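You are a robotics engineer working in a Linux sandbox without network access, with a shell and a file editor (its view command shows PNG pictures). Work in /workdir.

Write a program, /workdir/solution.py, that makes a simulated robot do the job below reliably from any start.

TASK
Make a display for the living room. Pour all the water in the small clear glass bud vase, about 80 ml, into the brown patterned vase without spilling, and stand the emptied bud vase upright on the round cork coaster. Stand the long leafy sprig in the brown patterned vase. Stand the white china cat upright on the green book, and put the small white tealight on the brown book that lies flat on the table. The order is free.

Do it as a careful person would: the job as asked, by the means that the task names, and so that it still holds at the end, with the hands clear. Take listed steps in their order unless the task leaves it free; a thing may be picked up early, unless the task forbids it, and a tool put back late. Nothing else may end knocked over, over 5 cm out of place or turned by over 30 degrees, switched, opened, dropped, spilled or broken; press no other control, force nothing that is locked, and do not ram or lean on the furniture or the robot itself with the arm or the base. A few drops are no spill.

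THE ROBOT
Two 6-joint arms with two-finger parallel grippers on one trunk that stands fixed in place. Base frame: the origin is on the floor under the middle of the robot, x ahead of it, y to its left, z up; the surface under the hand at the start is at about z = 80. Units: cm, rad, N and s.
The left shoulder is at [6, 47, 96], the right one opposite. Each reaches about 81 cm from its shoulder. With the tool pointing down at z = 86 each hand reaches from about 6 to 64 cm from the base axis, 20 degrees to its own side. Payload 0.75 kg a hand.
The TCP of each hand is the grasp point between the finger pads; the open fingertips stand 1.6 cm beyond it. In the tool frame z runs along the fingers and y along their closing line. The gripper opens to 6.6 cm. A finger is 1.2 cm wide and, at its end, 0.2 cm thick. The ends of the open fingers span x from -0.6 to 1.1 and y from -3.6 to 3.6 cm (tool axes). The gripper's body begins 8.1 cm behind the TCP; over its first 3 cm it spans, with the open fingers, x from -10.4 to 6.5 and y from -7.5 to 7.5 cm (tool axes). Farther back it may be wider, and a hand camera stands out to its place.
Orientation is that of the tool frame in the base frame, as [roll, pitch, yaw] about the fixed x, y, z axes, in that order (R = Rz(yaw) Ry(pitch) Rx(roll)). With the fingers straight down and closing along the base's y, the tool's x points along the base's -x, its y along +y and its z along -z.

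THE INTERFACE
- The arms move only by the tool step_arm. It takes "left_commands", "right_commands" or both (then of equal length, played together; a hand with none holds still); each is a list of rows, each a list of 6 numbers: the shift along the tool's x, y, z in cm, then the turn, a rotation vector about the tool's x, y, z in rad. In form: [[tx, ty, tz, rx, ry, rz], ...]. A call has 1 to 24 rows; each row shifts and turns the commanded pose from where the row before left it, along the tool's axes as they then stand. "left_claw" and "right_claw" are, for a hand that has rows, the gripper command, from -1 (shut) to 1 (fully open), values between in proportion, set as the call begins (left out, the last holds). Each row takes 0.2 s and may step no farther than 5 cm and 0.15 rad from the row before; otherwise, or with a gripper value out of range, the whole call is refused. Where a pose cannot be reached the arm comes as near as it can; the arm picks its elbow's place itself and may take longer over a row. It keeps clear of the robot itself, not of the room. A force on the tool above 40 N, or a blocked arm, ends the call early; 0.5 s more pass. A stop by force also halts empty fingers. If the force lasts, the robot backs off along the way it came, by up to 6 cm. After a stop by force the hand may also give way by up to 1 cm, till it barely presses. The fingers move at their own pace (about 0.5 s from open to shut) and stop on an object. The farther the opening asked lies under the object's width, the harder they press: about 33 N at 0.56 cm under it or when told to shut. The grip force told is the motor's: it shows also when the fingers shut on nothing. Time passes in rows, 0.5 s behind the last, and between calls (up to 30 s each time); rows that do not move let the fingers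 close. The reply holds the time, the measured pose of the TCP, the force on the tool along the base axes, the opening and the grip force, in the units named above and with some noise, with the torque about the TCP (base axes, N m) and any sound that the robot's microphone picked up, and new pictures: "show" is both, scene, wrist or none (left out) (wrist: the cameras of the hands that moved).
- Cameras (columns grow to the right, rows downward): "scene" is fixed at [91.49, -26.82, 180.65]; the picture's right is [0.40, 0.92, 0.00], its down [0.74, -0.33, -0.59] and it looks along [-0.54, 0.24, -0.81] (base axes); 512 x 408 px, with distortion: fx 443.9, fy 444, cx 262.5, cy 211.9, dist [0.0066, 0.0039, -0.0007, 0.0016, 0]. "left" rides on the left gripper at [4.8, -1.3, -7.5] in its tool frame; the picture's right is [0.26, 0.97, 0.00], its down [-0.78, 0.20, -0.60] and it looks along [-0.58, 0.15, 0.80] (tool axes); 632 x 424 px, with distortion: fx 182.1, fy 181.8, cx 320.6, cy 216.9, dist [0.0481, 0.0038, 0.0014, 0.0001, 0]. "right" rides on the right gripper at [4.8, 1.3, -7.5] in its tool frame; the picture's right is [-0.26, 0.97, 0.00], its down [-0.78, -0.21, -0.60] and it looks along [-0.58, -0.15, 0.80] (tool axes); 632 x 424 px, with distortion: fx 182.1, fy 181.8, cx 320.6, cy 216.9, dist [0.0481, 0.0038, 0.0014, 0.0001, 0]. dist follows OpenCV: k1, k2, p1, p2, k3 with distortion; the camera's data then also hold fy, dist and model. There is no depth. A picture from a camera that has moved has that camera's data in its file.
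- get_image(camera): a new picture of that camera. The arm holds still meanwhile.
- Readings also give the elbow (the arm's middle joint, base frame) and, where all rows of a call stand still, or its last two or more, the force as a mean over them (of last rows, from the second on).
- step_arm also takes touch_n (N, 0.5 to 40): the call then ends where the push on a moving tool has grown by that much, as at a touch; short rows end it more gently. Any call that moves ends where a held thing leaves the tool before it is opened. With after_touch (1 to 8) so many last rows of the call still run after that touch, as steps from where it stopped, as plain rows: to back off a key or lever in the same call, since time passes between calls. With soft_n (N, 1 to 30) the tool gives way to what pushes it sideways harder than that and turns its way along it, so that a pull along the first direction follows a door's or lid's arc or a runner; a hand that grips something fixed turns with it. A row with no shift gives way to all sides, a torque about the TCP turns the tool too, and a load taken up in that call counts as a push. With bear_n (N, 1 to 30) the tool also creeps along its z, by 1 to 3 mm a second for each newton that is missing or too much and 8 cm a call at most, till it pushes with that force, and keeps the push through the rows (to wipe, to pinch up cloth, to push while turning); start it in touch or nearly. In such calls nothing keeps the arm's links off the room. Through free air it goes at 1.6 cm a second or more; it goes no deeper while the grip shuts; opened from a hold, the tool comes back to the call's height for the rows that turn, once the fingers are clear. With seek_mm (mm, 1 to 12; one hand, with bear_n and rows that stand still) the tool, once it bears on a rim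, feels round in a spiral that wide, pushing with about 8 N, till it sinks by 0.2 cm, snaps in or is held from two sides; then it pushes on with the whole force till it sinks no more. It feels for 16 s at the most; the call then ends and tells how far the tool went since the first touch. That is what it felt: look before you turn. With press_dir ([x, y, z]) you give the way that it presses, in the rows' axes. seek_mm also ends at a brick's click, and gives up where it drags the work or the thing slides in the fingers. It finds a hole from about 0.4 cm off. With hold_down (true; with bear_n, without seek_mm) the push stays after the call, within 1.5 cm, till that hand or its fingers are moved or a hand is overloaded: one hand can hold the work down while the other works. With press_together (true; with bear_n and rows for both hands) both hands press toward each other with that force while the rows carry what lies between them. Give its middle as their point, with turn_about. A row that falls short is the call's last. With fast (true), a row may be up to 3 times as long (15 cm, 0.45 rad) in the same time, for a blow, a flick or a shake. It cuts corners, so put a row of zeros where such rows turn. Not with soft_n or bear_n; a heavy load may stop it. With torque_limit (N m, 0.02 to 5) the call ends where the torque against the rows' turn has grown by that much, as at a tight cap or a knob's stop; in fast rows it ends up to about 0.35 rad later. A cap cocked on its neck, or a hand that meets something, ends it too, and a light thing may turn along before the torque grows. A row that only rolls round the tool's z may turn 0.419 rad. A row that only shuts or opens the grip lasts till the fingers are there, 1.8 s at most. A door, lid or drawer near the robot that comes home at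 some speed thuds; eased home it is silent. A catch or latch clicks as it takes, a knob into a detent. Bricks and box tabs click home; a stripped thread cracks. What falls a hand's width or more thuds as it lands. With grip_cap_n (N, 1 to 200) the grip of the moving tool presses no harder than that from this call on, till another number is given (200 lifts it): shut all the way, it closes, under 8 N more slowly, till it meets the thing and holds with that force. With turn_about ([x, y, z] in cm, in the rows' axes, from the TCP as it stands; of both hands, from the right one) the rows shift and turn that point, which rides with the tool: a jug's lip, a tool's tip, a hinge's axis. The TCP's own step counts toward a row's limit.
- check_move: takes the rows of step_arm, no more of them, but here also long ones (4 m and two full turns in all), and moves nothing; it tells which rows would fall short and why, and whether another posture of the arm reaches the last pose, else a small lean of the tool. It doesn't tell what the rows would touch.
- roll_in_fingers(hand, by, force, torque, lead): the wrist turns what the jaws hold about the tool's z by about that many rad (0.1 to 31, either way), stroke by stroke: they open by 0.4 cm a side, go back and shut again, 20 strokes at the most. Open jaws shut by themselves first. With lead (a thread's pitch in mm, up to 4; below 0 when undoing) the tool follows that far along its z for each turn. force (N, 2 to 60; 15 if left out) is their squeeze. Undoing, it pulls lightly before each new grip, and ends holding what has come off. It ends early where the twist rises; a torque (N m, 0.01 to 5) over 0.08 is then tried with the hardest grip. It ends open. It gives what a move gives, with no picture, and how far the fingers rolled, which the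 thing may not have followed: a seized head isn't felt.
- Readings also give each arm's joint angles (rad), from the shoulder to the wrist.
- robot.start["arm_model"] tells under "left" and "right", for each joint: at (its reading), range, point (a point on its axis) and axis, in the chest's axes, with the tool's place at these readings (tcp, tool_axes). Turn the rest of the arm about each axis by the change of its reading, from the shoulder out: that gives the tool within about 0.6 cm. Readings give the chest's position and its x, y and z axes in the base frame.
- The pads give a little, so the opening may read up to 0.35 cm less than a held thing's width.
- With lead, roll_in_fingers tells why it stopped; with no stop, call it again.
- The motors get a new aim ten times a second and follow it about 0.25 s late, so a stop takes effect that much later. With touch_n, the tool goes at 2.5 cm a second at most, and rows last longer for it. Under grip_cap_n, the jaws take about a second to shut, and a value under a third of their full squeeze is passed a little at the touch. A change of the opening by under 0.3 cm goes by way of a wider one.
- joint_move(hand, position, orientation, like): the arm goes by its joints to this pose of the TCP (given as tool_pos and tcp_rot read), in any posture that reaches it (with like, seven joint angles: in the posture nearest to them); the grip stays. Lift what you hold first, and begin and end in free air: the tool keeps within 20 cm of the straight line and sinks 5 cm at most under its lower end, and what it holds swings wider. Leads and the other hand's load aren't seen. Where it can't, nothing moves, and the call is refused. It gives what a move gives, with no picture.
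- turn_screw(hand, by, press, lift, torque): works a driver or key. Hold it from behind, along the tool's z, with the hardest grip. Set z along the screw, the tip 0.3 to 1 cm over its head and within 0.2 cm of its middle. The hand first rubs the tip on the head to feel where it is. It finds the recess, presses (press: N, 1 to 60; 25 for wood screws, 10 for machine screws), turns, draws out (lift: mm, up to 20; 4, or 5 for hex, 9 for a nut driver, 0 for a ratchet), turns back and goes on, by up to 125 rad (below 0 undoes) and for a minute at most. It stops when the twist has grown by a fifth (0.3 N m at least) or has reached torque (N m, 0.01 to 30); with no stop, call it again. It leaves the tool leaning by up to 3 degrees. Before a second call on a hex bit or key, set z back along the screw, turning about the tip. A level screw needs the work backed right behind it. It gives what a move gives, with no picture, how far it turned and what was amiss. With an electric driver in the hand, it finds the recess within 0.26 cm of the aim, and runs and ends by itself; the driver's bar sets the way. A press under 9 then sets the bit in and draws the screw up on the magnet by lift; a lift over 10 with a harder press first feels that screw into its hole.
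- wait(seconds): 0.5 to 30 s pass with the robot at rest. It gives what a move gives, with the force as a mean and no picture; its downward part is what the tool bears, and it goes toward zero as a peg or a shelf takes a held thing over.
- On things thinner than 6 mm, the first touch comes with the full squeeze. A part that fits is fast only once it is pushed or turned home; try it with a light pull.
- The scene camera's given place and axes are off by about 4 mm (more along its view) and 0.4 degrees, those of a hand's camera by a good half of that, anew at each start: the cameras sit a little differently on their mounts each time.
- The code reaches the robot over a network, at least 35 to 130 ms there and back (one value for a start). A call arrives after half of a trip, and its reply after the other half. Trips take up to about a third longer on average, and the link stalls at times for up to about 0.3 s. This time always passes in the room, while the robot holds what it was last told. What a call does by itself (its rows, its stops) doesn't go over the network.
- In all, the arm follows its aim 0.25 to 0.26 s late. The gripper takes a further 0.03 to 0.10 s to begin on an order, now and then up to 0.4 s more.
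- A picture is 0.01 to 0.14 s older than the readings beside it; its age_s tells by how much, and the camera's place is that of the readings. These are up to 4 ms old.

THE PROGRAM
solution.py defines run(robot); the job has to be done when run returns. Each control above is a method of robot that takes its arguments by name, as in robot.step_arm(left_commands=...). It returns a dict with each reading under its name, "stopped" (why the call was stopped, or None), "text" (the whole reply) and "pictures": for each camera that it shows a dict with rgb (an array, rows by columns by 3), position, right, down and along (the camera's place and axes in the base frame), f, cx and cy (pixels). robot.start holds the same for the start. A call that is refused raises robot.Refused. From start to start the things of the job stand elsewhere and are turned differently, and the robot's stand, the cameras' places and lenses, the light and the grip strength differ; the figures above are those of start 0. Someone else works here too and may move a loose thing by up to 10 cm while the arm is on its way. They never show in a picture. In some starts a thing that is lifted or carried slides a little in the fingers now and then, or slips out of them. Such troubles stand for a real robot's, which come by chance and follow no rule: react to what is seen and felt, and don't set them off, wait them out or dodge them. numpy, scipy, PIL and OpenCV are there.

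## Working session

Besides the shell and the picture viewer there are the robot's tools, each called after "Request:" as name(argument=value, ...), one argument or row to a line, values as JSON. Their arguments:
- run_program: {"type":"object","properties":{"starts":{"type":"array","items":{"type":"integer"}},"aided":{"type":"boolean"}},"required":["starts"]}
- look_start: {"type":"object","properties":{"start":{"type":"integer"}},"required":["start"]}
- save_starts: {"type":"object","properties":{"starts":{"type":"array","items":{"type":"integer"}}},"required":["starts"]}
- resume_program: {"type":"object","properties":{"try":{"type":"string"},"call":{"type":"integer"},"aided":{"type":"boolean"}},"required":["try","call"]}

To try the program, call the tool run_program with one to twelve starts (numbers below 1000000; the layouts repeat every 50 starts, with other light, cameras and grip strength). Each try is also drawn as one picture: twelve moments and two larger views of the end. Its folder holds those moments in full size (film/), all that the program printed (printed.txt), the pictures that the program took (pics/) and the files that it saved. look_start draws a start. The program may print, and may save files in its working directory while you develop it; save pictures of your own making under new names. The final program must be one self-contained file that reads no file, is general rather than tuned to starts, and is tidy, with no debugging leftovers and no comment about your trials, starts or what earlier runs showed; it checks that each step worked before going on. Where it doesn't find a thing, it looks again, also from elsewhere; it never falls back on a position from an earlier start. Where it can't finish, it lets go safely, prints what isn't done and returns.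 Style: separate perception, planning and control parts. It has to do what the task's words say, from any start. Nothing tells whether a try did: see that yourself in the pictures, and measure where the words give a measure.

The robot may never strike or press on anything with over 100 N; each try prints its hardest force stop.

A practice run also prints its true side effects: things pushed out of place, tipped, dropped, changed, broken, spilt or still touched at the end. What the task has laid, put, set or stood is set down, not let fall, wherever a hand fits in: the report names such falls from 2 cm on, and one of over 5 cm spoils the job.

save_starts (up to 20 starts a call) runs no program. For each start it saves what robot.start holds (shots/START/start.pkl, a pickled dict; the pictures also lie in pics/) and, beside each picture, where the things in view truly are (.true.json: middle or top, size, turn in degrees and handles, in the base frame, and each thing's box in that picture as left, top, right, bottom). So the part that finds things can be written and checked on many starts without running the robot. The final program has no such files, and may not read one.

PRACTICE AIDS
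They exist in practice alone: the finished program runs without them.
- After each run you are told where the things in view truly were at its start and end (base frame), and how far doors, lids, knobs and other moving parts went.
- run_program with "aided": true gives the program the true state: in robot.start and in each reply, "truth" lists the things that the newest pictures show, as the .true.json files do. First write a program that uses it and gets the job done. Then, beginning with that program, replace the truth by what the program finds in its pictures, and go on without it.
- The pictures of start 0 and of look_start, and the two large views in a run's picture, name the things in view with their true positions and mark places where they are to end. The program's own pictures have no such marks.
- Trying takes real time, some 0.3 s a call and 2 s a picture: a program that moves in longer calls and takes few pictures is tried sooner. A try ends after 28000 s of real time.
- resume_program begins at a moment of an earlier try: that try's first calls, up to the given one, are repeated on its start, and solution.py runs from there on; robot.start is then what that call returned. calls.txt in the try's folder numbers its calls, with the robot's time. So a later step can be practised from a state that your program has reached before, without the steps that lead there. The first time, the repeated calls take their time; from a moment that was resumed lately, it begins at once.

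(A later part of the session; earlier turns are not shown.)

```bash
cd /workdir; cat src/a_geometry.py src/a_things.py src/b_camera.py
```

```text
from dataclasses import dataclass, replace

import cv2
import numpy as np
from scipy.spatial.transform import Rotation

# =====================================================================================
# Geometry and kinematics (cm and rad, in the base frame unless said otherwise)
# =====================================================================================

SIDES = ("right", "left")
OTHER = {"right": "left", "left": "right"}
INWARD = {"right": 1.0, "left": -1.0}
UP = np.array([0.0, 0.0, 1.0])
TABLE = 80.0
UPPER_ARM = np.array([5.955, 0.0, 30.0])
FOREARM = 30.0
HAND = 20.0
JOINT_LOW = np.array([-3.0, -1.75, 0.44, -2.95, -1.75, -2.95])
JOINT_HIGH = np.array([3.0, 1.18, 3.0, 2.95, 2.12, 2.95])
FULL_OPENING = 6.6
# In tool axes: the middle of the finger pads, and about where a hand's camera sits.
PAD = np.array([0.37, 0.0, 0.4])
HAND_CAMERA = np.array([4.8, 0.0, -7.5])
# With the elbow straighter than this, friction in a shoulder and an elbow that turn against
# each other reads as a force near the robot's limit.
STRETCHED = 1.1
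# With the wrist straighter than this, a pose of the tool hardly tells the forearm's twist.
STRAIGHT_WRIST = 0.22


class Trouble(Exception):
    """A step of the job cannot be carried out."""


def unit(v):
    v = np.asarray(v, float)
    return v / np.maximum(np.linalg.norm(v, axis=-1, keepdims=True), 1e-12)


def norm(v):
    return np.linalg.norm(v, axis=-1)


def degrees(*arguments):
    return np.radians(np.arange(*arguments))


def at_height(xy, z):
    return np.array([xy[0], xy[1], z], float)


def heading(angle):
    return np.stack([np.cos(angle), np.sin(angle), np.zeros_like(angle)], -1)


def bearing(v):
    return np.arctan2(v[..., 1], v[..., 0])


def combinations(*values):
    """Every combination of some lists of numbers, as one flat array for each list."""
    return [grid.ravel() for grid in np.meshgrid(*values, indexing="ij")]


def turn(axis, angle):
    """Rotation matrices about a coordinate axis (0, 1 or 2) for any array of angles."""
    angle = np.asarray(angle, float)
    m = np.zeros(angle.shape + (3, 3))
    i, j = (axis + 1) % 3, (axis + 2) % 3
    m[..., axis, axis] = 1
    m[..., i, i] = m[..., j, j] = np.cos(angle)
    m[..., j, i] = np.sin(angle)
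    m[..., i, j] = -m[..., j, i]
    return m


def from_rotvec(v):
    return Rotation.from_rotvec(v).as_matrix()


def to_rotvec(m):
    return Rotation.from_matrix(m).as_rotvec()


def swing(a, b):
    """The least rotation that takes the direction `a` to `b`."""
    axis = np.cross(a, b)
    return from_rotvec(unit(axis) * np.arctan2(norm(axis), np.dot(a, b)))


def tool_axes(yaw, pitch, roll=0.0):
    """The tool heading along `yaw`, dipped by `pitch` below the level, rolled about its fingers."""
    return turn(2, yaw) @ turn(1, np.pi / 2 + np.asarray(pitch)) @ turn(2, roll)


class Chain:
    """The kinematics of one arm in terms of its joint readings.

    `errors` holds the six offsets of the readings, then the shift and the tilt of the shoulder.
    """

    def __init__(self, side, errors=np.zeros(11)):
        self.side = side
        self.offsets = errors[:6]
        self.shoulder = np.array([6.0, -47.0 * INWARD[side], 96.0]) + errors[6:9]
        self.tilt = from_rotvec([errors[9], errors[10], 0.0])

    def outward(self, point):
        """The heading from the shoulder to a point."""
        return bearing(np.asarray(point)[..., :2] - self.shoulder[:2])

    def frames(self, q):
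        """Elbow and wrist points, and the axes of the forearm, the wrist link and the tool."""
        q = q + self.offsets
        waist = self.tilt @ turn(2, q[..., 0])
        elbow = self.shoulder + waist @ turn(1, q[..., 1]) @ UPPER_ARM
        forearm = waist @ turn(1, q[..., 1] + q[..., 2]) @ turn(2, q[..., 3])
        link = forearm @ turn(1, q[..., 4])
        return elbow, elbow + FOREARM * forearm[..., 2], forearm, link, link @ turn(2, q[..., 5])

    def forward(self, q):
        """Position and axes of the TCP for joint readings (any leading shape)."""
        _, wrist, _, _, axes = self.frames(q)
        return wrist + HAND * axes[..., 2], axes

    def inverse(self, position, axes, bend):
        """Elbow-up joint readings for TCP poses (any leading shape), the wrist bent to the side `bend` (1 or -1).

        They are NaN where a pose is out of reach or needs a nearly straight wrist.
        """
        w = (position - HAND * axes[..., 2] - self.shoulder) @ self.tilt
        span, upper = np.maximum(norm(w), 1.0), norm(UPPER_ARM)
        waist = bearing(w)
        lean = np.arctan2(norm(w[..., :2]), w[..., 2])
        lift = lean - np.arccos(np.clip((upper**2 + span**2 - FOREARM**2) / (2 * upper * span), -1, 1))
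        fore = lean + np.arccos(np.clip((FOREARM**2 + span**2 - upper**2) / (2 * FOREARM * span), -1, 1))
        lift = lift - np.arctan2(UPPER_ARM[0], UPPER_ARM[2])
        m = np.swapaxes(self.tilt @ turn(2, waist) @ turn(1, fore), -1, -2) @ axes
        wrist = bend * np.arccos(np.clip(m[..., 2, 2], -1, 1))
        twist = np.arctan2(bend * m[..., 1, 2], bend * m[..., 0, 2])
        rest = np.swapaxes(turn(2, twist) @ turn(1, wrist), -1, -2) @ m
        q = np.stack([waist, lift, fore - lift, twist, wrist, bearing(rest[..., 0])], -1) - self.offsets
        valid = (np.all((q >= JOINT_LOW) & (q <= JOINT_HIGH), -1) & (bend * q[..., 4] >= STRAIGHT_WRIST)
                 & (span < upper + FOREARM - 0.3))
        return np.where(valid[..., None], q, np.nan)


def bend_of(q):
    return 1.0 if q[4] >= 0 else -1.0


NOMINAL = {side: Chain(side) for side in SIDES}


def from_reading(side, angles):
    """The six joint angles, signed alike for both arms, from the robot's list of seven."""
    s = INWARD[side]
    return np.delete(np.array(angles, float), 2) * [s, 1, 1, s, 1, s]


def to_reading(side, q):
    s = INWARD[side]
    return np.insert(q * [s, 1, 1, s, 1, s], 2, 0.0).tolist()


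# =====================================================================================
# The things of the job: their shapes, each in its own axes with the origin under its middle
# =====================================================================================

def beads(*limbs):
    """Balls (x, y, z, radius) strung along limbs, each given by its two end balls and a count."""
    return np.concatenate([np.linspace(first, last, count) for first, last, count in limbs])


def mirrored(balls):
    return np.concatenate([balls, balls * [-1, 1, 1, 1]])


# Round things: (height, radius) from the foot upward.
BUD = np.array([[0, 3.0], [0.5, 3.35], [2.5, 3.4], [4, 3.15], [5, 2.75], [6, 2.2], [7, 1.55], [8, 1.0],
                [9, 0.82], [13, 0.78], [14, 0.95], [15, 1.15]])
VASE = np.array([[0, 3.0], [2, 3.8], [4, 4.3], [6, 4.6], [8, 4.8], [10, 4.9], [12, 4.8], [14, 4.45],
                 [16, 3.9], [18, 3.2], [19, 2.6]])
TEALIGHT = np.array([[0, 1.9], [1.7, 1.9]])
COASTER = np.array([[0, 5.0], [0.6, 5.0]])
ROUND = {"bud vase": BUD, "vase": VASE, "tealight": TEALIGHT, "coaster": COASTER}
GLASS_WALL = 0.24
VASE_MOUTH = 2.25
VASE_DEPTH = 18.1
BOOK = np.array([21.0, 15.0, 2.4])
BOOKS = ("green book", "brown book")

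CAT_HEAD = np.array([0.7, -0.25, 8.45])
CAT = np.concatenate([
    mirrored(beads(([0.45, 0.6, 5.3, 1.9], [1.1, 0.6, 3.9, 1.9], 2),
                   ([1.5, -0.55, 4.85, 0.9], [3.45, -1.2, 0.7, 0.7], 7),
                   ([1.9, 2.0, 2.9, 0.7], [2.8, 1.95, 0.55, 0.55], 4))),
    mirrored(beads(([0.2, 0, 0, 1.85], [0.2, 0, 0, 1.85], 1),
                   ([1.5, 0.25, 0.65, 0.8], [2.15, 0.3, 1.6, 0.3], 3))) + np.r_[CAT_HEAD, 0],
    beads(([0.05, -1.55, -0.35, 0.65], [0.1, -2.05, -0.65, 0.33], 2)) + np.r_[CAT_HEAD, 0]])

# The sprig's origin is the cut end of its stem; z runs toward its tip and x across its leaves.
STEM_RADIUS = 0.25
STEM_HEIGHT = 0.35
BARE_STEM = 19.5
SPRIG_LENGTH = 36.0
LEAVES = np.array([[0.3, 0, 19.5], [1.4, 0, 19.7], [2.7, 0, 20.8], [3.5, 0, 23.6], [2.7, 0, 26.5], [2.3, 0, 29.5],
                   [1.5, 0, 35.6], [-0.2, 0, 33.6], [-1.8, 0, 34.2], [-2.3, 0, 30.5], [-2.7, 0, 27.3],
                   [-3.3, 0, 24.6], [-2.2, 0, 21.8], [-0.3, 0, 21.0]])


@dataclass(frozen=True)
class Pose:
    """Where a thing or a tool is: its origin, and its axes as the columns of a matrix."""

    position: np.ndarray
    axes: np.ndarray

    def __mul__(self, other):
        """`other`, which is given in these axes. Either may hold many poses."""
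        return Pose(self.position + (self.axes @ other.position[..., None])[..., 0], self.axes @ other.axes)

    def __getitem__(self, index):
        return Pose(self.position[index], self.axes[index])

    def __iter__(self):
        return iter((self.position, self.axes))

    def inverse(self):
        back = np.swapaxes(self.axes, -1, -2)
        return Pose(-(back @ self.position[..., None])[..., 0], back)

    def place(self, points):
        return self.position[..., None, :] + np.atleast_2d(points) @ np.swapaxes(self.axes, -1, -2)

    def shifted(self, shift):
        return Pose(self.position + shift, self.axes)

    def backed(self, distance):
        return Pose(self.position - distance * self.axes[..., 2], self.axes)


def standing(position, yaw=0.0):
    position, yaw = np.broadcast_arrays(np.asarray(position, float), np.asarray(yaw, float)[..., None])
    return Pose(position, turn(2, yaw[..., 0]))


def apart(name, a, b):
    """How far any part of a thing lies from itself in two poses, leaving aside a round thing's turn."""
    points = [0 * UP, ROUND[name][-1, 0] * UP] if name in ROUND else surface(name)
    return norm(a.place(points) - b.place(points)).max()


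def rings(profile, count=10):
    """Points round a profile of (height, radius)."""
    around = heading(np.linspace(0, 2 * np.pi, count, endpoint=False))
    return (profile[:, None, 1:] * around + profile[:, None, :1] * UP).reshape(-1, 3)


def box_points(box, spacing=np.inf):
    """Points on the surface of a box; its corners if no spacing is given."""
    ticks = [np.linspace(low, high, 2 + int((high - low) / spacing)) for low, high in box]
    points = np.stack(combinations(*ticks), -1)
    return points[np.any((points == points.min(0)) | (points == points.max(0)), 1)]


def surface(name):
    """Points on the outside of a thing, in its own axes."""
    if name in ROUND:
        return rings(ROUND[name])
    if name in BOOKS:
        return box_points(BOOK[:, None] * [[-0.5, 0.5], [-0.5, 0.5], [0, 1]])
    if name == "cat":
        balls = CAT[::2]
        return (balls[:, None, :3] + balls[:, None, 3:] * np.r_[np.eye(3), -np.eye(3)]).reshape(-1, 3)
    return np.concatenate([np.linspace(0, SPRIG_LENGTH, 16)[:, None] * UP, LEAVES])


def toppled(name, pose):
    """Whether a thing that ought to stand lies or leans."""
    return name != "sprig" and pose.axes[2, 2] < 0.97


def lying_poses(name):
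    """The ways in which a thing can lie on its side, with its middle over the origin."""
    middle, poses = surface(name).mean(0), []
    for roll in [0.0] if name in ROUND else degrees(0, 360, 45):
        axes = turn(1, degrees(70, 111, 2)) @ turn(2, roll)
        heights = -((surface(name) - middle) @ axes[:, 2].T).min(0)
        poses.append(Pose(heights[:, None] * UP - axes @ middle, axes)[heights.argmin()])
    return poses


# =====================================================================================
# Perception: pictures and calibration
# =====================================================================================

# Cross-sections of one finger in tool axes: z, the least and greatest x, and the thickness.
FINGER = np.array([[1.6, -0.1, 0.9, 0.2], [0.0, -0.6, 1.3, 0.8], [-4.0, -1.9, 2.25, 2.1],
                   [-4.8, -2.2, 2.95, 2.6], [-6.0, -2.5, 2.95, 2.8], [-7.0, -2.5, 2.3, 2.8]])
FAR = 1000.0


class View:
    """A picture with its camera: `source` is "scene" or the side of the hand that carries it."""

    def __init__(self, source, picture, readings):
        self.source = source
        self.rgb = picture["rgb"]
        self.size = np.array(self.rgb.shape[1::-1])
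        self.matrix = np.array([[picture["f"], 0, picture["cx"]],
                                [0, picture.get("fy", picture["f"]), picture["cy"]], [0, 0, 1.0]])
        self.dist = np.array(picture.get("dist", np.zeros(5)), float)
        u, _, vt = np.linalg.svd(np.array([picture["right"], picture["down"], picture["along"]], float).T)
        self.position, self.axes = np.array(picture["position"], float), u @ vt
        self.told = self.position, self.axes
        self.joints = {s: from_reading(s, readings[s + "_joint angles"]) for s in SIDES}
        self.openings = {s: readings[s + "_opening"] for s in SIDES}
        if source != "scene":
            self.tool = NOMINAL[source].forward(self.joints[source])
        self.horizon = self.free = self.pyramids = None

    def depth(self, points):
        return (np.asarray(points, float) - self.position) @ self.axes[:, 2]

    def project(self, points):
        local = (np.asarray(points, float) - self.position) @ self.axes
        z = np.maximum(local[..., 2], 1e-3)
        x, y = np.clip(local[..., 0] / z, -4, 4), np.clip(local[..., 1] / z, -4, 4)
        k1, k2, p1, p2, k3 = self.dist
        r2 = x * x + y * y
        gain = 1 + r2 * (k1 + r2 * (k2 + r2 * k3))
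        u = x * gain + 2 * p1 * x * y + p2 * (r2 + 2 * x * x)
        v = y * gain + p1 * (r2 + 2 * y * y) + 2 * p2 * x * y
        pixels = np.stack([u, v], -1) * np.diag(self.matrix)[:2] + self.matrix[:2, 2]
        return np.where(local[..., 2:] > 1e-3, pixels, -1e4)

    def rays(self, pixels):
        pixels = np.asarray(pixels, float)
        flat = cv2.undistortPointsIter(pixels.reshape(-1, 1, 2), self.matrix, self.dist, None, None,
                                       (cv2.TERM_CRITERIA_COUNT, 20, 0)).reshape(-1, 2)
        return unit(np.c_[flat, np.ones(len(flat))] @ self.axes.T).reshape(pixels.shape[:-1] + (3,))

    def on_level(self, pixels, z):
        rays = self.rays(pixels)
        return self.position + rays * (z - self.position[2]) / np.minimum(rays[..., 2:], -1e-6)

    def pixel_size(self, points):
        """How many cm a pixel spans at these points, across the line of sight."""
        distance = norm(np.asarray(points, float) - self.position)
        return np.sqrt(distance * np.maximum(self.depth(points), 1e-3)) / self.matrix[0, 0]

    def hide(self, horizon, corners, margin=3):
        """Enter a convex body into `horizon`, which holds for each pixel how far one can see."""
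        corners = corners[self.depth(corners) > 0.05]
        if len(corners) >= 3:
            hull = cv2.convexHull(np.rint(self.project(corners)).astype(np.int32))
            mask = cv2.fillConvexPoly(np.zeros(horizon.shape, np.uint8), hull, 1)
            cv2.polylines(mask, [hull], True, 1, 2 * margin)
            np.minimum(horizon, np.float32(norm(corners - self.position).min()), out=horizon, where=mask > 0)

    def mask_robot(self, chains):
        """Mark the pixels that the robot's own arms and fingers cover."""
        self.horizon = np.full(self.rgb.shape[:2], FAR, np.float32)
        for side, chain in chains.items():
            position, axes = chain.forward(self.joints[side])
            for piece in finger_pieces(self.openings[side]):
                self.hide(self.horizon, position + piece @ axes.T)
            if side == self.source:
                self.horizon[self.horizon < 20] = 0
            else:
                for pose, box in arm_boxes(chain, self.joints[side]):
                    self.hide(self.horizon, pose.place(box_points(box)))
        self.free = (self.horizon == FAR).astype(np.uint8)


def sample(image, pixels, smooth=True):
    """The image's values at any array of pixel positions; zero outside of it."""
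    flat = np.asarray(pixels, np.float32).reshape(-1, 2)
    padded = np.concatenate([flat, np.zeros((-len(flat) % 512, 2), np.float32)]).reshape(-1, 512, 2)
    values = cv2.remap(image, padded, None, cv2.INTER_LINEAR if smooth else cv2.INTER_NEAREST)
    return values.reshape((-1,) + image.shape[2:])[:len(flat)].reshape(np.shape(pixels)[:-1] + image.shape[2:])


def blur(image, sigma):
    return cv2.GaussianBlur(image, (0, 0), sigma)


def masked_blur(image, mask, sigma):
    weight = blur(mask, sigma) + 1e-4
    if image.ndim == 3:
        return blur(image * mask[..., None], sigma) / weight[..., None]
    return blur(image * mask, sigma) / weight


def level_grid(x_range, y_range, step, z):
    x, y = np.meshgrid(np.arange(*x_range, step), np.arange(*y_range, step), indexing="ij")
    return np.stack([x, y, np.full_like(x, z)], -1)


class Calibration:
    """The errors of the joint readings and of the camera mounts, found by bundle adjustment.

    Parameters: shift and turn of the scene camera; then for each arm the errors of its chain
    and the shift and turn of its camera in tool axes.
    """

    ARM_SPREAD = np.r_[0.02, 0.007, 0.007, [0.05] * 3, [0.15] * 3, [0.005] * 2, [0.2] * 3, [0.003] * 3]
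    SPREAD = np.r_[[0.6] * 3, [0.008] * 3, ARM_SPREAD, ARM_SPREAD]
    OWN = {"scene": slice(0, 6), "right": slice(6, 23), "left": slice(23, 40)}

    def __init__(self):
        self.values = np.zeros(len(self.SPREAD))

    @property
    def chains(self):
        return {side: Chain(side, self.values[self.OWN[side]]) for side in SIDES}

    def camera_pose(self, view, values):
        position, axes = view.told
        own = values[self.OWN[view.source]]
        if view.source == "scene":
            return position + own[:3], from_rotvec(own[3:]) @ axes
        tcp, tool = Chain(view.source, own).forward(view.joints[view.source])
        read_tcp, read_tool = view.tool
        return (tcp + tool @ (read_tool.T @ (position - read_tcp) + own[11:14]),
                tool @ from_rotvec(own[14:]) @ read_tool.T @ axes)

    def correct(self, view):
        view.position, view.axes = self.camera_pose(view, self.values)
        view.mask_robot(self.chains)
        return view

    def fit(self, views):
        """Refine the parameters on pictures of the table; tell whether they now agree."""
        for step, search, tolerance in ((0.4, 16, 3.0), (0.2, 6, 1.0)):
            for view in views:
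                self.correct(view)
            points, bare, sightings = track_texture(views, step, search)
            if len(points) < 30:
                return False
            agreeing = self.adjust(views, points, bare, *sightings, tolerance)
        for view in views:
            self.correct(view)
        sources = np.array([view.source for view in views])[sightings[0]]
        return all(agreeing[sources == s].sum() >= 60 and agreeing[sources == s].mean() > 0.55 for s in SIDES)

    def pose_jacobian(self, views):
        poses = [self.camera_pose(view, self.values) for view in views]
        jacobian = np.zeros((len(views), 6, len(self.values)))
        for n, (view, (position, axes)) in enumerate(zip(views, poses)):
            for k in range(len(self.values))[self.OWN[view.source]]:
                moved, turned = self.camera_pose(view, self.values + 1e-5 * np.eye(len(self.values))[k])
                jacobian[n, :, k] = np.r_[moved - position, to_rotvec(turned @ axes.T)] / 1e-5
        return np.array([p for p, _ in poses]), np.array([a for _, a in poses]), jacobian

    def adjust(self, views, points, bare, view_of, point_of, rays, whiten, tolerance, rounds=14):
        """Robust Gauss-Newton over the parameters and the tracked points; `bare` ones lie on the table."""
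        count = len(self.values)
        for k in range(rounds):
            positions, axes, pose_jacobian = self.pose_jacobian(views)
            ray = np.einsum("nab,nb->na", axes[view_of], rays)
            slope = ray[:, :2] / ray[:, 2:]
            reach = ray * ((points[point_of, 2] - positions[view_of, 2]) / ray[:, 2])[:, None]
            error = np.einsum("nab,nb->na", whiten, (positions[view_of] + reach - points[point_of])[:, :2])
            motion = np.concatenate([np.tile(np.eye(3), (len(ray), 1, 1)), np.cross(reach[:, None], np.eye(3))], 2)
            by_value = whiten @ (motion[:, :2] - slope[..., None] * motion[:, 2:]) @ pose_jacobian[view_of]
            by_point = whiten @ np.concatenate([np.tile(-np.eye(2), (len(ray), 1, 1)), slope[..., None]], 2)
            scale = tolerance * max(1.5, 10 * 0.7**k)
            weight = (1 + (error**2).sum(1) / scale**2) ** (-1.0 if k < rounds // 2 else -2.0)

            weighted = by_point.transpose(0, 2, 1) * weight[:, None, None]
            point_hessian = np.tile(0.05 * np.eye(3), (len(points), 1, 1))
            point_gradient, coupling = np.zeros((len(points), 3)), np.zeros((len(points), 3, count))
            np.add.at(point_hessian, point_of, weighted @ by_point)
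            np.add.at(point_gradient, point_of, np.einsum("nab,nb->na", weighted, error))
            np.add.at(coupling, point_of, weighted @ by_value)
            height = points[:, 2] - TABLE
            band = tolerance * max(0.1, 0.6 * 0.75**k)
            pull = 0.02 + bare * 0.5 / band**2 / (1 + (height / np.where(height > 0, band, 3 * band))**2)**2
            point_hessian[:, 2, 2] += pull
            point_gradient[:, 2] += pull * height

            solved = np.linalg.solve(point_hessian, np.concatenate([coupling, point_gradient[..., None]], 2))
            flat = (by_value * weight[:, None, None]).reshape(-1, count).T
            reduced = coupling.reshape(-1, count).T @ solved.reshape(-1, count + 1)
            hessian = flat @ by_value.reshape(-1, count) - reduced[:, :-1] + np.diag(self.SPREAD**-2.0)
            gradient = flat @ error.ravel() - reduced[:, -1] + self.values / self.SPREAD**2
            change = -np.linalg.solve(hessian, gradient)
            self.values = self.values + change
            points = points - solved[..., -1] - solved[..., :-1] @ change
        return weight > 0.3


def table_texture(view, grid):
    """A picture laid onto the table: its fine detail, the cm that a pixel spans (inf: not seen), and where it is bare."""
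    pixels = view.project(grid)
    slant = norm(grid - view.position) / abs(view.position[2] - TABLE)
    footprint = view.pixel_size(grid) * slant
    seen = (sample(view.free, pixels, False) * (footprint < 0.7) * (slant < 3)).astype(np.float32)
    image = sample(np.log(view.rgb.astype(np.float32) + 12), pixels)
    detail = masked_blur(image, seen, 1.0) - masked_blur(image, seen, 4.0)
    grey = detail.mean(-1, keepdims=True)
    hue = blur(image - image.mean(-1, keepdims=True), 1.0)
    usual = np.median(hue[seen > 0], 0) if seen.any() else 0
    bare = (norm(hue - usual) < 0.13) & (np.abs(grey[..., 0]) < 0.12)
    return (grey + 1.5 * (detail - grey)) * seen[..., None], np.where(seen > 0, footprint, np.inf), bare


def track_texture(views, step, search, half=9):
    """Match patches of the table between views.

    Gives the patches' places and, for each sighting, the view, the patch, the ray in camera
    axes and a matrix that weighs an error by how sharply the patch shows it.
    """
    grid = level_grid((22, 95), (-66, 60), step, TABLE)
    textures, footprints, bareness = zip(*(table_texture(view, grid) for view in views))
    kernel = np.ones((2 * half + 5,) * 2, np.uint8)
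    footprints = np.array([np.where(cv2.erode(np.isfinite(f).astype(np.uint8), kernel, borderValue=0), f, np.inf)
                           for f in footprints])
    sharpest = footprints.argmin(0)
    tensor = np.zeros(grid.shape[:2] + (3,), np.float32)
    for k, texture in enumerate(textures):
        gx, gy = np.gradient(texture, axis=(0, 1))
        products = np.stack([(gx * gx).sum(-1), (gx * gy).sum(-1), (gy * gy).sum(-1)], -1)
        tensor[sharpest == k] = cv2.blur(products, (2 * half + 1,) * 2)[sharpest == k]
    a, b, c = np.moveaxis(tensor, -1, 0)
    cornerness = ((a + c) / 2 - np.hypot((a - c) / 2, b)) * (np.isfinite(footprints).sum(0) >= 3)
    padded = [cv2.copyMakeBorder(t, *[search] * 4, cv2.BORDER_CONSTANT) for t in textures]

    points, bare, sightings, cell = [], [], [], int(2.8 / step)
    for top, left in np.ndindex(grid.shape[0] // cell, grid.shape[1] // cell):
        block = cornerness[top * cell:(top + 1) * cell, left * cell:(left + 1) * cell]
        if block.max() <= 0:
            continue
        i, j = np.add(np.unravel_index(block.argmax(), block.shape), (top * cell, left * cell))
        patch = textures[sharpest[i, j]][i - half:i + half + 1, j - half:j + half + 1]
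        found = [(sharpest[i, j], np.zeros(2), 0.98)]
        for k in np.flatnonzero(np.isfinite(footprints[:, i, j])):
            if k != sharpest[i, j]:
                window = padded[k][i - half:i + half + 2 * search + 1, j - half:j + half + 2 * search + 1]
                shift, likeness = best_match(window, patch)
                if likeness > 0.65:
                    found.append((k, shift * step, likeness))
        if len(found) < 3:
            continue
        strength, directions = np.linalg.eigh(np.array([[a[i, j], b[i, j]], [b[i, j], c[i, j]]]) / (a + c)[i, j])
        whiten = (directions * np.sqrt(np.abs(np.where(strength < 0.12, 0.1 * strength, strength)))).T
        for k, shift, likeness in found:
            noise = 0.03 + 0.1 * footprints[k, i, j] + 0.15 * (1 - likeness)
            ray = (grid[i, j] + np.r_[shift, 0] - views[k].position) @ views[k].axes
            sightings.append((k, len(points), ray, whiten / noise))
        points.append(grid[i, j])
        bare.append(bareness[sharpest[i, j]][i - half:i + half + 1, j - half:j + half + 1].mean() > 0.98)
    return np.array(points), np.array(bare), [np.array(column) for column in zip(*sightings)]


def best_match(window, patch):
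    """Where a patch fits best, from the window's middle and to a fraction of a pixel, and how well."""
    score = cv2.matchTemplate(window, patch, cv2.TM_CCOEFF_NORMED)
    _, peak, _, (j, i) = cv2.minMaxLoc(score)
    if not (0 < i < score.shape[0] - 1 and 0 < j < score.shape[1] - 1):
        return np.zeros(2), 0.0
    s = score[i - 1:i + 2, j - 1:j + 2]
    cross = (s[2, 2] + s[0, 0] - s[2, 0] - s[0, 2]) / 4
    curvature = [[2 * peak - s[2, 1] - s[0, 1] + 1e-3, -cross], [-cross, 2 * peak - s[1, 2] - s[1, 0] + 1e-3]]
    fraction = np.linalg.lstsq(curvature, [(s[2, 1] - s[0, 1]) / 2, (s[1, 2] - s[1, 0]) / 2], rcond=None)[0]
    return np.array([i, j]) - np.array(score.shape) // 2 + np.clip(fraction, -1, 1), peak
```

```bash
cd /workdir; cat src/c_finding.py
```

```text
# =====================================================================================
# Perception: finding a thing by matching its outline and colour in several pictures
# =====================================================================================

# Colours against that of the table's wood, as logs: brightness, red over green, green over blue.
COLOUR_WEIGHTS = np.array([0.25, 1.0, 1.0], np.float32)
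TINTS = {name: COLOUR_WEIGHTS * np.array(tint, np.float32) for name, tint in {
    "white": (0.4, -0.24, -0.27), "china": (0.08, -0.2, -0.19), "paler": (0.2, -0.01, -0.1),
    "cork": (0.3, -0.01, 0.06), "shade": (-1.1, 0.06, 0.18), "leaf": (-0.45, -0.43, 0.18),
    "stem": (-0.5, -0.1, 0.05), "green book": (-0.15, -0.4, 0.0), "brown book": (-0.3, 0.13, 0.02)}.items()}
LEVELS = 5


def colours(rgb):
    red, green, blue = np.moveaxis(np.log(blur(rgb.astype(np.float32), 0.7) + 8), -1, 0)
    return np.stack([(red + green + blue) / 3, red - green, green - blue], -1) * COLOUR_WEIGHTS


def wood_colour(views):
    """The colour that most of the table has in these pictures."""
    grid = level_grid((33, 62), (-26, 20), 1.0, TABLE)
    found = [sample(colours(view.rgb), view.project(grid))[sample(view.free, view.project(grid), False) > 0]
             for view in views]
    return np.median(np.concatenate(found), 0)


class Pyramid:
    """An image at several degrees of blur, laid side by side so that one look-up serves them all."""

    def __init__(self, image):
        levels = [image]
        for _ in range(LEVELS - 1):
            levels.append(cv2.pyrDown(levels[-1]))
        self.starts = np.r_[0, np.cumsum([level.shape[1] + 2 for level in levels[:-1]])]
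        self.sheet = np.concatenate([cv2.copyMakeBorder(level, 0, len(image) - len(level), 0, 2, cv2.BORDER_REPLICATE)
                                     for level in levels], 1)

    def sample(self, pixels, spread):
        level = np.clip(np.log2(spread / 0.9), 0, LEVELS - 1).astype(int)
        scaled = pixels / 2.0**level[..., None]
        scaled[..., 0] += self.starts[level]
        return sample(self.sheet, scaled)


def prepare(view, wood):
    """Give a view its pyramids: of the colours, and of the direction of lines as a doubled angle."""
    image = colours(view.rgb) - wood
    gy, gx = np.gradient(image * np.float32([4, 0.7, 0.7]), axis=(0, 1))
    strength = (gx * gx + gy * gy).sum(-1, keepdims=True) + 0.02**2
    lines = np.stack([(gx * gx - gy * gy).sum(-1), 2 * (gx * gy).sum(-1)], -1) / strength
    view.pyramids = Pyramid(image), Pyramid(blur(lines, 0.7))
    return view


@dataclass
class Marks:
    """Where a thing should show in a picture, in its own axes.

    With a tint and tangents they are edges that have the tint on their left; with only a tint,
    spots of that colour; with only tangents, lines of any colour.
    """

    tint: str
    points: np.ndarray
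    tangents: np.ndarray = None
    weights: np.ndarray = 1.0


def circle(tint, height, radius, count, weight=1.0):
    outward = heading(np.linspace(0, 2 * np.pi, count, endpoint=False))
    return Marks(tint, radius * outward + height * UP, np.cross(UP, outward), weight / count)


def disc(tint, height, radius, weight=1.0):
    return Marks(tint, rings(np.array([[height, radius / 2], [height, radius]]), 5), None, weight / 10)


def polyline(tint, corners, spacing, weight=1.0):
    steps = np.diff(corners, axis=0)
    gone = np.r_[0, np.cumsum(norm(steps))]
    at = np.arange(spacing / 2, gone[-1], spacing)
    piece = np.searchsorted(gone, at) - 1
    tangents = unit(steps)[piece]
    return Marks(tint, corners[piece] + (at - gone[piece])[:, None] * tangents, tangents, weight / len(at))


def profile_outline(profile, eyes, spacing, weight=1.0):
    """The two flanks of a round thing as seen from each eye."""
    heights = np.arange(profile[0, 0] + spacing / 2, profile[-1, 0], spacing)
    radii = np.interp(heights, *profile.T)
    slopes = np.gradient(radii, heights)
    cosines = (radii - slopes * (heights - eyes[:, 2:])) / np.maximum(norm(eyes[:, :2]), 1e-3)[:, None]
    angles = np.arccos(np.clip(cosines, -1, 1))
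    outward = heading(bearing(eyes)[:, None] + np.concatenate([angles, -angles], 1))
    heights, radii, slopes, cosines = (np.tile(v, 2) for v in (heights, radii, slopes, cosines))
    points = radii[:, None] * outward + heights[:, None] * UP
    tangents = unit(np.cross(outward - slopes[:, None] * UP, points - eyes[:, None]))
    return Marks(None, points, tangents, weight / len(heights) * np.sqrt(np.clip(1 - cosines**2, 0, 1)))


def balls_outline(tint, balls, eye, weight=1.0):
    """The outline of a cluster of balls as seen from one eye."""
    centres, radii = balls[:, None, :3], balls[:, None, 3:]
    rays = unit(centres - eye)
    across = unit(np.cross(rays, [0.3, 0.1, 0.95]))
    angles = np.linspace(0, 2 * np.pi, 14, endpoint=False)[:, None]
    outward = np.cos(angles) * across + np.sin(angles) * np.cross(rays, across)
    points = (centres + radii * outward).reshape(-1, 3)
    gaps = norm(np.cross(unit(points - eye)[:, None], balls[:, :3] - eye)) - balls[:, 3]
    own = np.repeat(np.arange(len(balls)), len(angles))
    gaps[np.arange(len(points)), own] = 0
    keep = gaps.min(1) > -0.02
    lengths = balls[own, 3] * keep
    return Marks(tint, points[keep], np.cross(outward, rays).reshape(-1, 3)[keep], weight * lengths[keep] / lengths.sum())


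def stem_outline(tint, eye, width, weight=1.0):
    """Both sides of the bare stem, and the lack of them beyond its end."""
    along = np.r_[np.arange(-2.75, 3, 0.5), np.arange(3.5, BARE_STEM, 1.0)]
    across = unit(np.cross(UP, eye))
    weights = np.where(along < 0, -0.5, 1.0) * weight / (2 * len(along))
    return Marks(tint, np.concatenate([along[:, None] * UP + side * width * across for side in (1, -1)]),
                 np.repeat([UP, -UP], len(along), 0), np.tile(weights, 2))


def anchor(name, pose):
    """The spot, on what a thing rests on, over which its gist lies."""
    if toppled(name, pose):
        points = pose.place(surface(name))
        return at_height(points.mean(0), points[:, 2].min())
    return pose.place(LEAVES.mean(0))[0] - STEM_HEIGHT * UP if name == "sprig" else pose.position


def gist(name, eyes, blur_size):
    """Marks that show a thing from afar and do not depend on how it is turned."""
    if name == "bud vase":
        return [profile_outline(BUD, eyes, 1.5), circle(None, *BUD[-1], 8, 0.6), circle(None, *BUD[1], 10, 0.4)]
    if name == "vase":
        return [circle("shade", VASE[-1, 0], VASE_MOUTH, 10, 0.5), disc("shade", VASE[-1, 0], 1.2, 0.5)]
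    if name == "cat":
        return [Marks("white", np.linspace(3.5, 9, 6)[:, None] * UP, None, 1 / 6)]
    if name == "sprig":
        return [disc("leaf", 0.5, 2.2)]
    if name in BOOKS:
        return [disc(name, BOOK[2], 6.5)]
    tint, (height, radius) = "white" if name == "tealight" else "cork", ROUND[name][-1]
    return [circle(tint, height, radius, 10, 0.6), disc(tint, height, 0.6 * radius, 0.4)]


def sketch(name, eyes, blur_size):
    """Marks that are quick to rate and tell roughly how a thing lies."""
    return [Marks("china", CAT[:, :3], None, 1 / len(CAT))] if name == "cat" else [profile_outline(ROUND[name], eyes, 1.2)]


def outline(name, eyes, blur_size):
    """All the marks of a thing; `eyes` are the camera's places in its axes, one for each pose tried."""
    eye = eyes.mean(0)
    if name == "bud vase":
        wall = BUD - [0, GLASS_WALL / 2]
        return [profile_outline(wall, eyes, 0.5), circle(None, *BUD[-1], 16, 0.4), circle(None, *wall[1], 24, 0.2)]
    if name == "vase":
        return [circle("shade", VASE[-1, 0], VASE_MOUTH, 24, 0.7), disc("shade", VASE[-1, 0], 1.2, 0.2),
                profile_outline(VASE, eyes, 0.8, 0.6)]
    if name == "cat":
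        edges = balls_outline("paler", CAT, eye, 0.45)
        return [edges, replace(edges, tint=None), Marks("china", CAT[::3, :3], None, 0.1 / len(CAT[::3]))]
    if name == "sprig":
        # The leaves pass for a flat shape only from their broad side and not from too near.
        facing = min(1.0, 2 * abs(unit(eye - LEAVES.mean(0))[1])) * min(1.0, norm(eye - LEAVES).min() / 15)**2
        return [stem_outline("stem", eye, np.hypot(STEM_RADIUS, 0.8 * blur_size), 0.45),
                stem_outline(None, eye, STEM_RADIUS, 0.25),
                polyline("leaf", LEAVES if eye[1] < 0 else LEAVES[::-1], 0.7, 0.4 * facing),
                Marks("leaf", 0.5 * (LEAVES + LEAVES.mean(0)), None, 0.1 * facing / len(LEAVES))]
    if name in BOOKS:
        corners = BOOK * [[0.5, 0.5, 1], [-0.5, 0.5, 1], [-0.5, -0.5, 1], [0.5, -0.5, 1], [0.5, 0.5, 1]]
        return [polyline(name, corners, 1.5, 0.45), polyline(None, corners, 1.5, 0.45), disc(name, BOOK[2], 6.5, 0.1)]
    if name == "tealight":
        return [circle("white", *TEALIGHT[-1], 24, 0.75), disc("white", *TEALIGHT[-1] * [1, 0.6], 0.25)]
    return [circle("cork", *COASTER[-1], 24, 0.45), circle(None, *COASTER[-1], 24, 0.45),
            disc("cork", *COASTER[-1] * [1, 0.6], 0.1)]


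def evidence(view, horizon, marks, poses, tolerance):
    """For each pose: how much one picture speaks for the marks, and how much of them it shows."""
    points = poses.place(marks.points)
    pixels, size = view.project(points), view.pixel_size(points)
    spread = np.maximum(tolerance / size, 1.2)
    distance = norm(points - view.position)
    weights = marks.weights / (1 + (size / 0.25)**2)
    tones, lines = view.pyramids
    if marks.tangents is None:
        tint = TINTS[marks.tint]
        value = 1.2 * np.exp(-1.7 * ((tones.sample(pixels, spread) - tint)**2).sum(-1) / (tint @ tint)) - 0.2
        probes = [pixels]
    else:
        along = unit(view.project(poses.place(marks.points + 0.05 * marks.tangents)) - pixels)
        left = along[..., ::-1] * [1, -1]
        probes = [pixels + spread[..., None] * left, pixels - spread[..., None] * left]
        if marks.tint is None:
            doubled = np.stack([left[..., 0]**2 - left[..., 1]**2, 2 * left[..., 0] * left[..., 1]], -1)
            value = (lines.sample(pixels, spread) * doubled).sum(-1)
        else:
            tint, step = TINTS[marks.tint], tones.sample(probes[0], spread) - tones.sample(probes[1], spread)
            value = step @ unit(tint) / np.sqrt((step**2).sum(-1) + 0.4 * (tint @ tint))
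    for probe in probes:
        weights = weights * (sample(horizon, probe, False) > distance)
    return (weights * value).sum(-1), np.maximum(weights, 0).sum(-1)


@dataclass
class Sighting:
    """A thing's likeliest pose; `score` is near 1 for a perfect match, `shown` counts whole good views of it."""

    pose: Pose
    score: float
    shown: float


class Matcher:
    """Rates poses of one thing against some pictures, in which other things may hide it."""

    def __init__(self, name, views, others):
        self.name, self.views = name, views
        self.horizons = [view.horizon.copy() for view in views]
        for view, horizon in zip(views, self.horizons):
            for other, pose in others.items():
                if other != name and (other in ("vase", "cat", "sprig") or (other, name) == ("bud vase", "coaster")):
                    view.hide(horizon, pose.place(LEAVES if other == "sprig" else surface(other)), 1)

    def rate(self, poses, tolerance, marks_of=outline):
        """Score and `shown` for many poses, which may be off by about `tolerance`."""
        total, shown = np.zeros((2, len(poses.position)))
        for view, horizon in zip(self.views, self.horizons):
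            eyes = poses.inverse().place(view.position)[:, 0]
            blur_size = max(tolerance, 1.2 * view.pixel_size(poses.position.mean(0)))
            for marks in marks_of(self.name, eyes, blur_size):
                found = evidence(view, horizon, marks, poses, tolerance)
                total, shown = total + found[0], shown + found[1]
        return total / (shown + 0.15), shown

    def climb(self, vary, start, pull, tolerances=(0.5, 0.25, 0.12, 0.06)):
        """Climb to the best pose. `vary` makes poses from rows of numbers, each about a shift in cm.

        `pull` holds the numbers near their start where the pictures say little about them.
        """
        moves = np.stack(combinations(*[[0, -1, 1]] * len(start)), -1)
        moves, values = moves[np.abs(moves).sum(1) <= 2], np.array(start, float)
        for tolerance in tolerances:
            for _ in range(6):
                tried = values + 0.7 * tolerance * moves
                scores, shown = self.rate(vary(tried), max(tolerance, 0.1))
                best = np.argmax(scores - (pull * (tried - start)**2).sum(1))
                values = tried[best]
                if best == 0:
                    break
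        return Sighting(vary(values[None])[0], scores[best], shown[best])

    def resting(self, pose, pull=0.0):
        """Refine the pose of a thing that rests on something level; a toppled one may also roll and tip."""
        own = surface(self.name)
        points = pose.place(own)
        pivot = points.mean(0)
        lever = norm((points - pivot)[:, :2]).mean()

        def vary(rows):
            x, y, yaw, roll, pitch = np.pad(rows, [(0, 0), (0, 5 - rows.shape[1])]).T
            spin = from_rotvec(np.c_[roll, pitch, yaw] / lever)
            poses = Pose(pivot + np.c_[x, y, 0 * x] + spin @ (pose.position - pivot), spin @ pose.axes)
            return poses.shifted((points[:, 2].min() - poses.place(own)[..., 2].min(1))[:, None] * UP)

        return self.climb(vary, np.zeros(5 if toppled(self.name, pose) else 2 if self.name in ROUND else 3), pull)

    def held(self, pose, tool, widest):
        """Refine the pose of a held thing, which may have slid along its axis and swung by `widest` between the jaws."""
        lever = 15.0 if self.name == "sprig" else 8.0
        pivot, closing, along = tool.place(PAD)[0], tool.axes[:, 1], pose.axes[:, 2]
        ways = np.array([unit(np.cross(closing, along)), closing, along])

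        def vary(rows):
            tip = from_rotvec(rows[:, 3:] @ ways[:2] / lever)
            return Pose(pivot + (tip @ (pose.position - pivot + rows[:, :3] @ ways)[..., None])[..., 0], tip @ pose.axes)

        pull, steps = np.array([0.08, 0.08, 0.015, 0.15 if self.name == "sprig" else 0.03, 0.015]), round(widest * lever)
        groups = [np.stack(combinations([0], [0], np.arange(-4.5, 1.6, 0.75), [0], [swung]), -1)
                  for swung in range(-steps, steps + 1)]
        seeds, fits = np.concatenate(groups), np.concatenate([self.rate(vary(group), 0.5)[0] for group in groups])
        seed = seeds[(fits - np.minimum(0.05, 0.1 * (pull * seeds**2).sum(1))).argmax()]
        kept = self.climb(vary, 0 * seed, pull)
        slid = self.climb(vary, seed, pull) if seed.any() else kept
        return slid if slid.score > kept.score + 0.03 else kept

    def guesses(self, spot):
        """Poses that put the thing's gist near a spot, in groups that are turned alike."""
        if self.name in ROUND:
            reach, step, yaws = 0.6, 0.6, [0.0]
        elif self.name in BOOKS:
            reach, step, yaws = 3.0, 1.0, degrees(0, 180, 7.5)
        else:
            reach, step, yaws = (1.6, 0.8, degrees(0, 360, 20)) if self.name == "cat" else (2.4, 0.8, degrees(0, 360, 5))
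        spots = spot + level_grid((-reach, reach + 0.1), (-reach, reach + 0.1), step, 0).reshape(-1, 3)
        groups = [standing(spots, yaw) for yaw in yaws]
        if self.name == "sprig":
            return [group * Pose(np.array([0, LEAVES[:, 2].mean(), STEM_HEIGHT]), turn(0, np.pi / 2)) for group in groups]
        return groups

    def search(self, spots, enough, like=None):
        """The best match at the likeliest few of some spots, or at any of them if turned `like` a known pose."""
        scores = self.rate(standing(spots), 0.6, gist)[0]
        sightings = []
        if like is not None:
            shifted = Pose(spots + (like.position - anchor(self.name, like)), np.tile(like.axes, (len(spots), 1, 1)))
            sightings.append(self.resting(shifted[self.rate(shifted, 0.6)[0].argmax()]))
        for _ in range(6 if like is None else 3):
            spot = spots[scores.argmax()]
            fits, group = max(((self.rate(group, 0.6)[0], group) for group in self.guesses(spot)),
                              key=lambda rated: rated[0].max())
            pose = group[fits.argmax()]
            sides_up = [pose, pose * standing(np.zeros(3), np.pi)] if self.name == "sprig" else [pose]
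            sightings += [self.resting(start) for start in sides_up]
            best = max(sightings, key=lambda sighting: sighting.score)
            scores[norm(spots - spot) < (8 if self.name in BOOKS + ("sprig",) else 3)] = -1
            if best.score >= enough or scores.max() < 0.5 * best.score:
                break
        return best

    def search_fallen(self, spots):
        """The best match for a thing that lies on its side at one of some spots."""
        groups = [standing(spots, yaw) * lying for lying in lying_poses(self.name) for yaw in degrees(0, 360, 15)]
        starts = [group[self.rate(group, 0.7, sketch)[0].argmax()] for group in groups]
        starts.sort(key=lambda start: -self.rate(start[None], 0.7)[0][0])
        return max((self.resting(start) for start in starts[:6]), key=lambda sighting: sighting.score)
```

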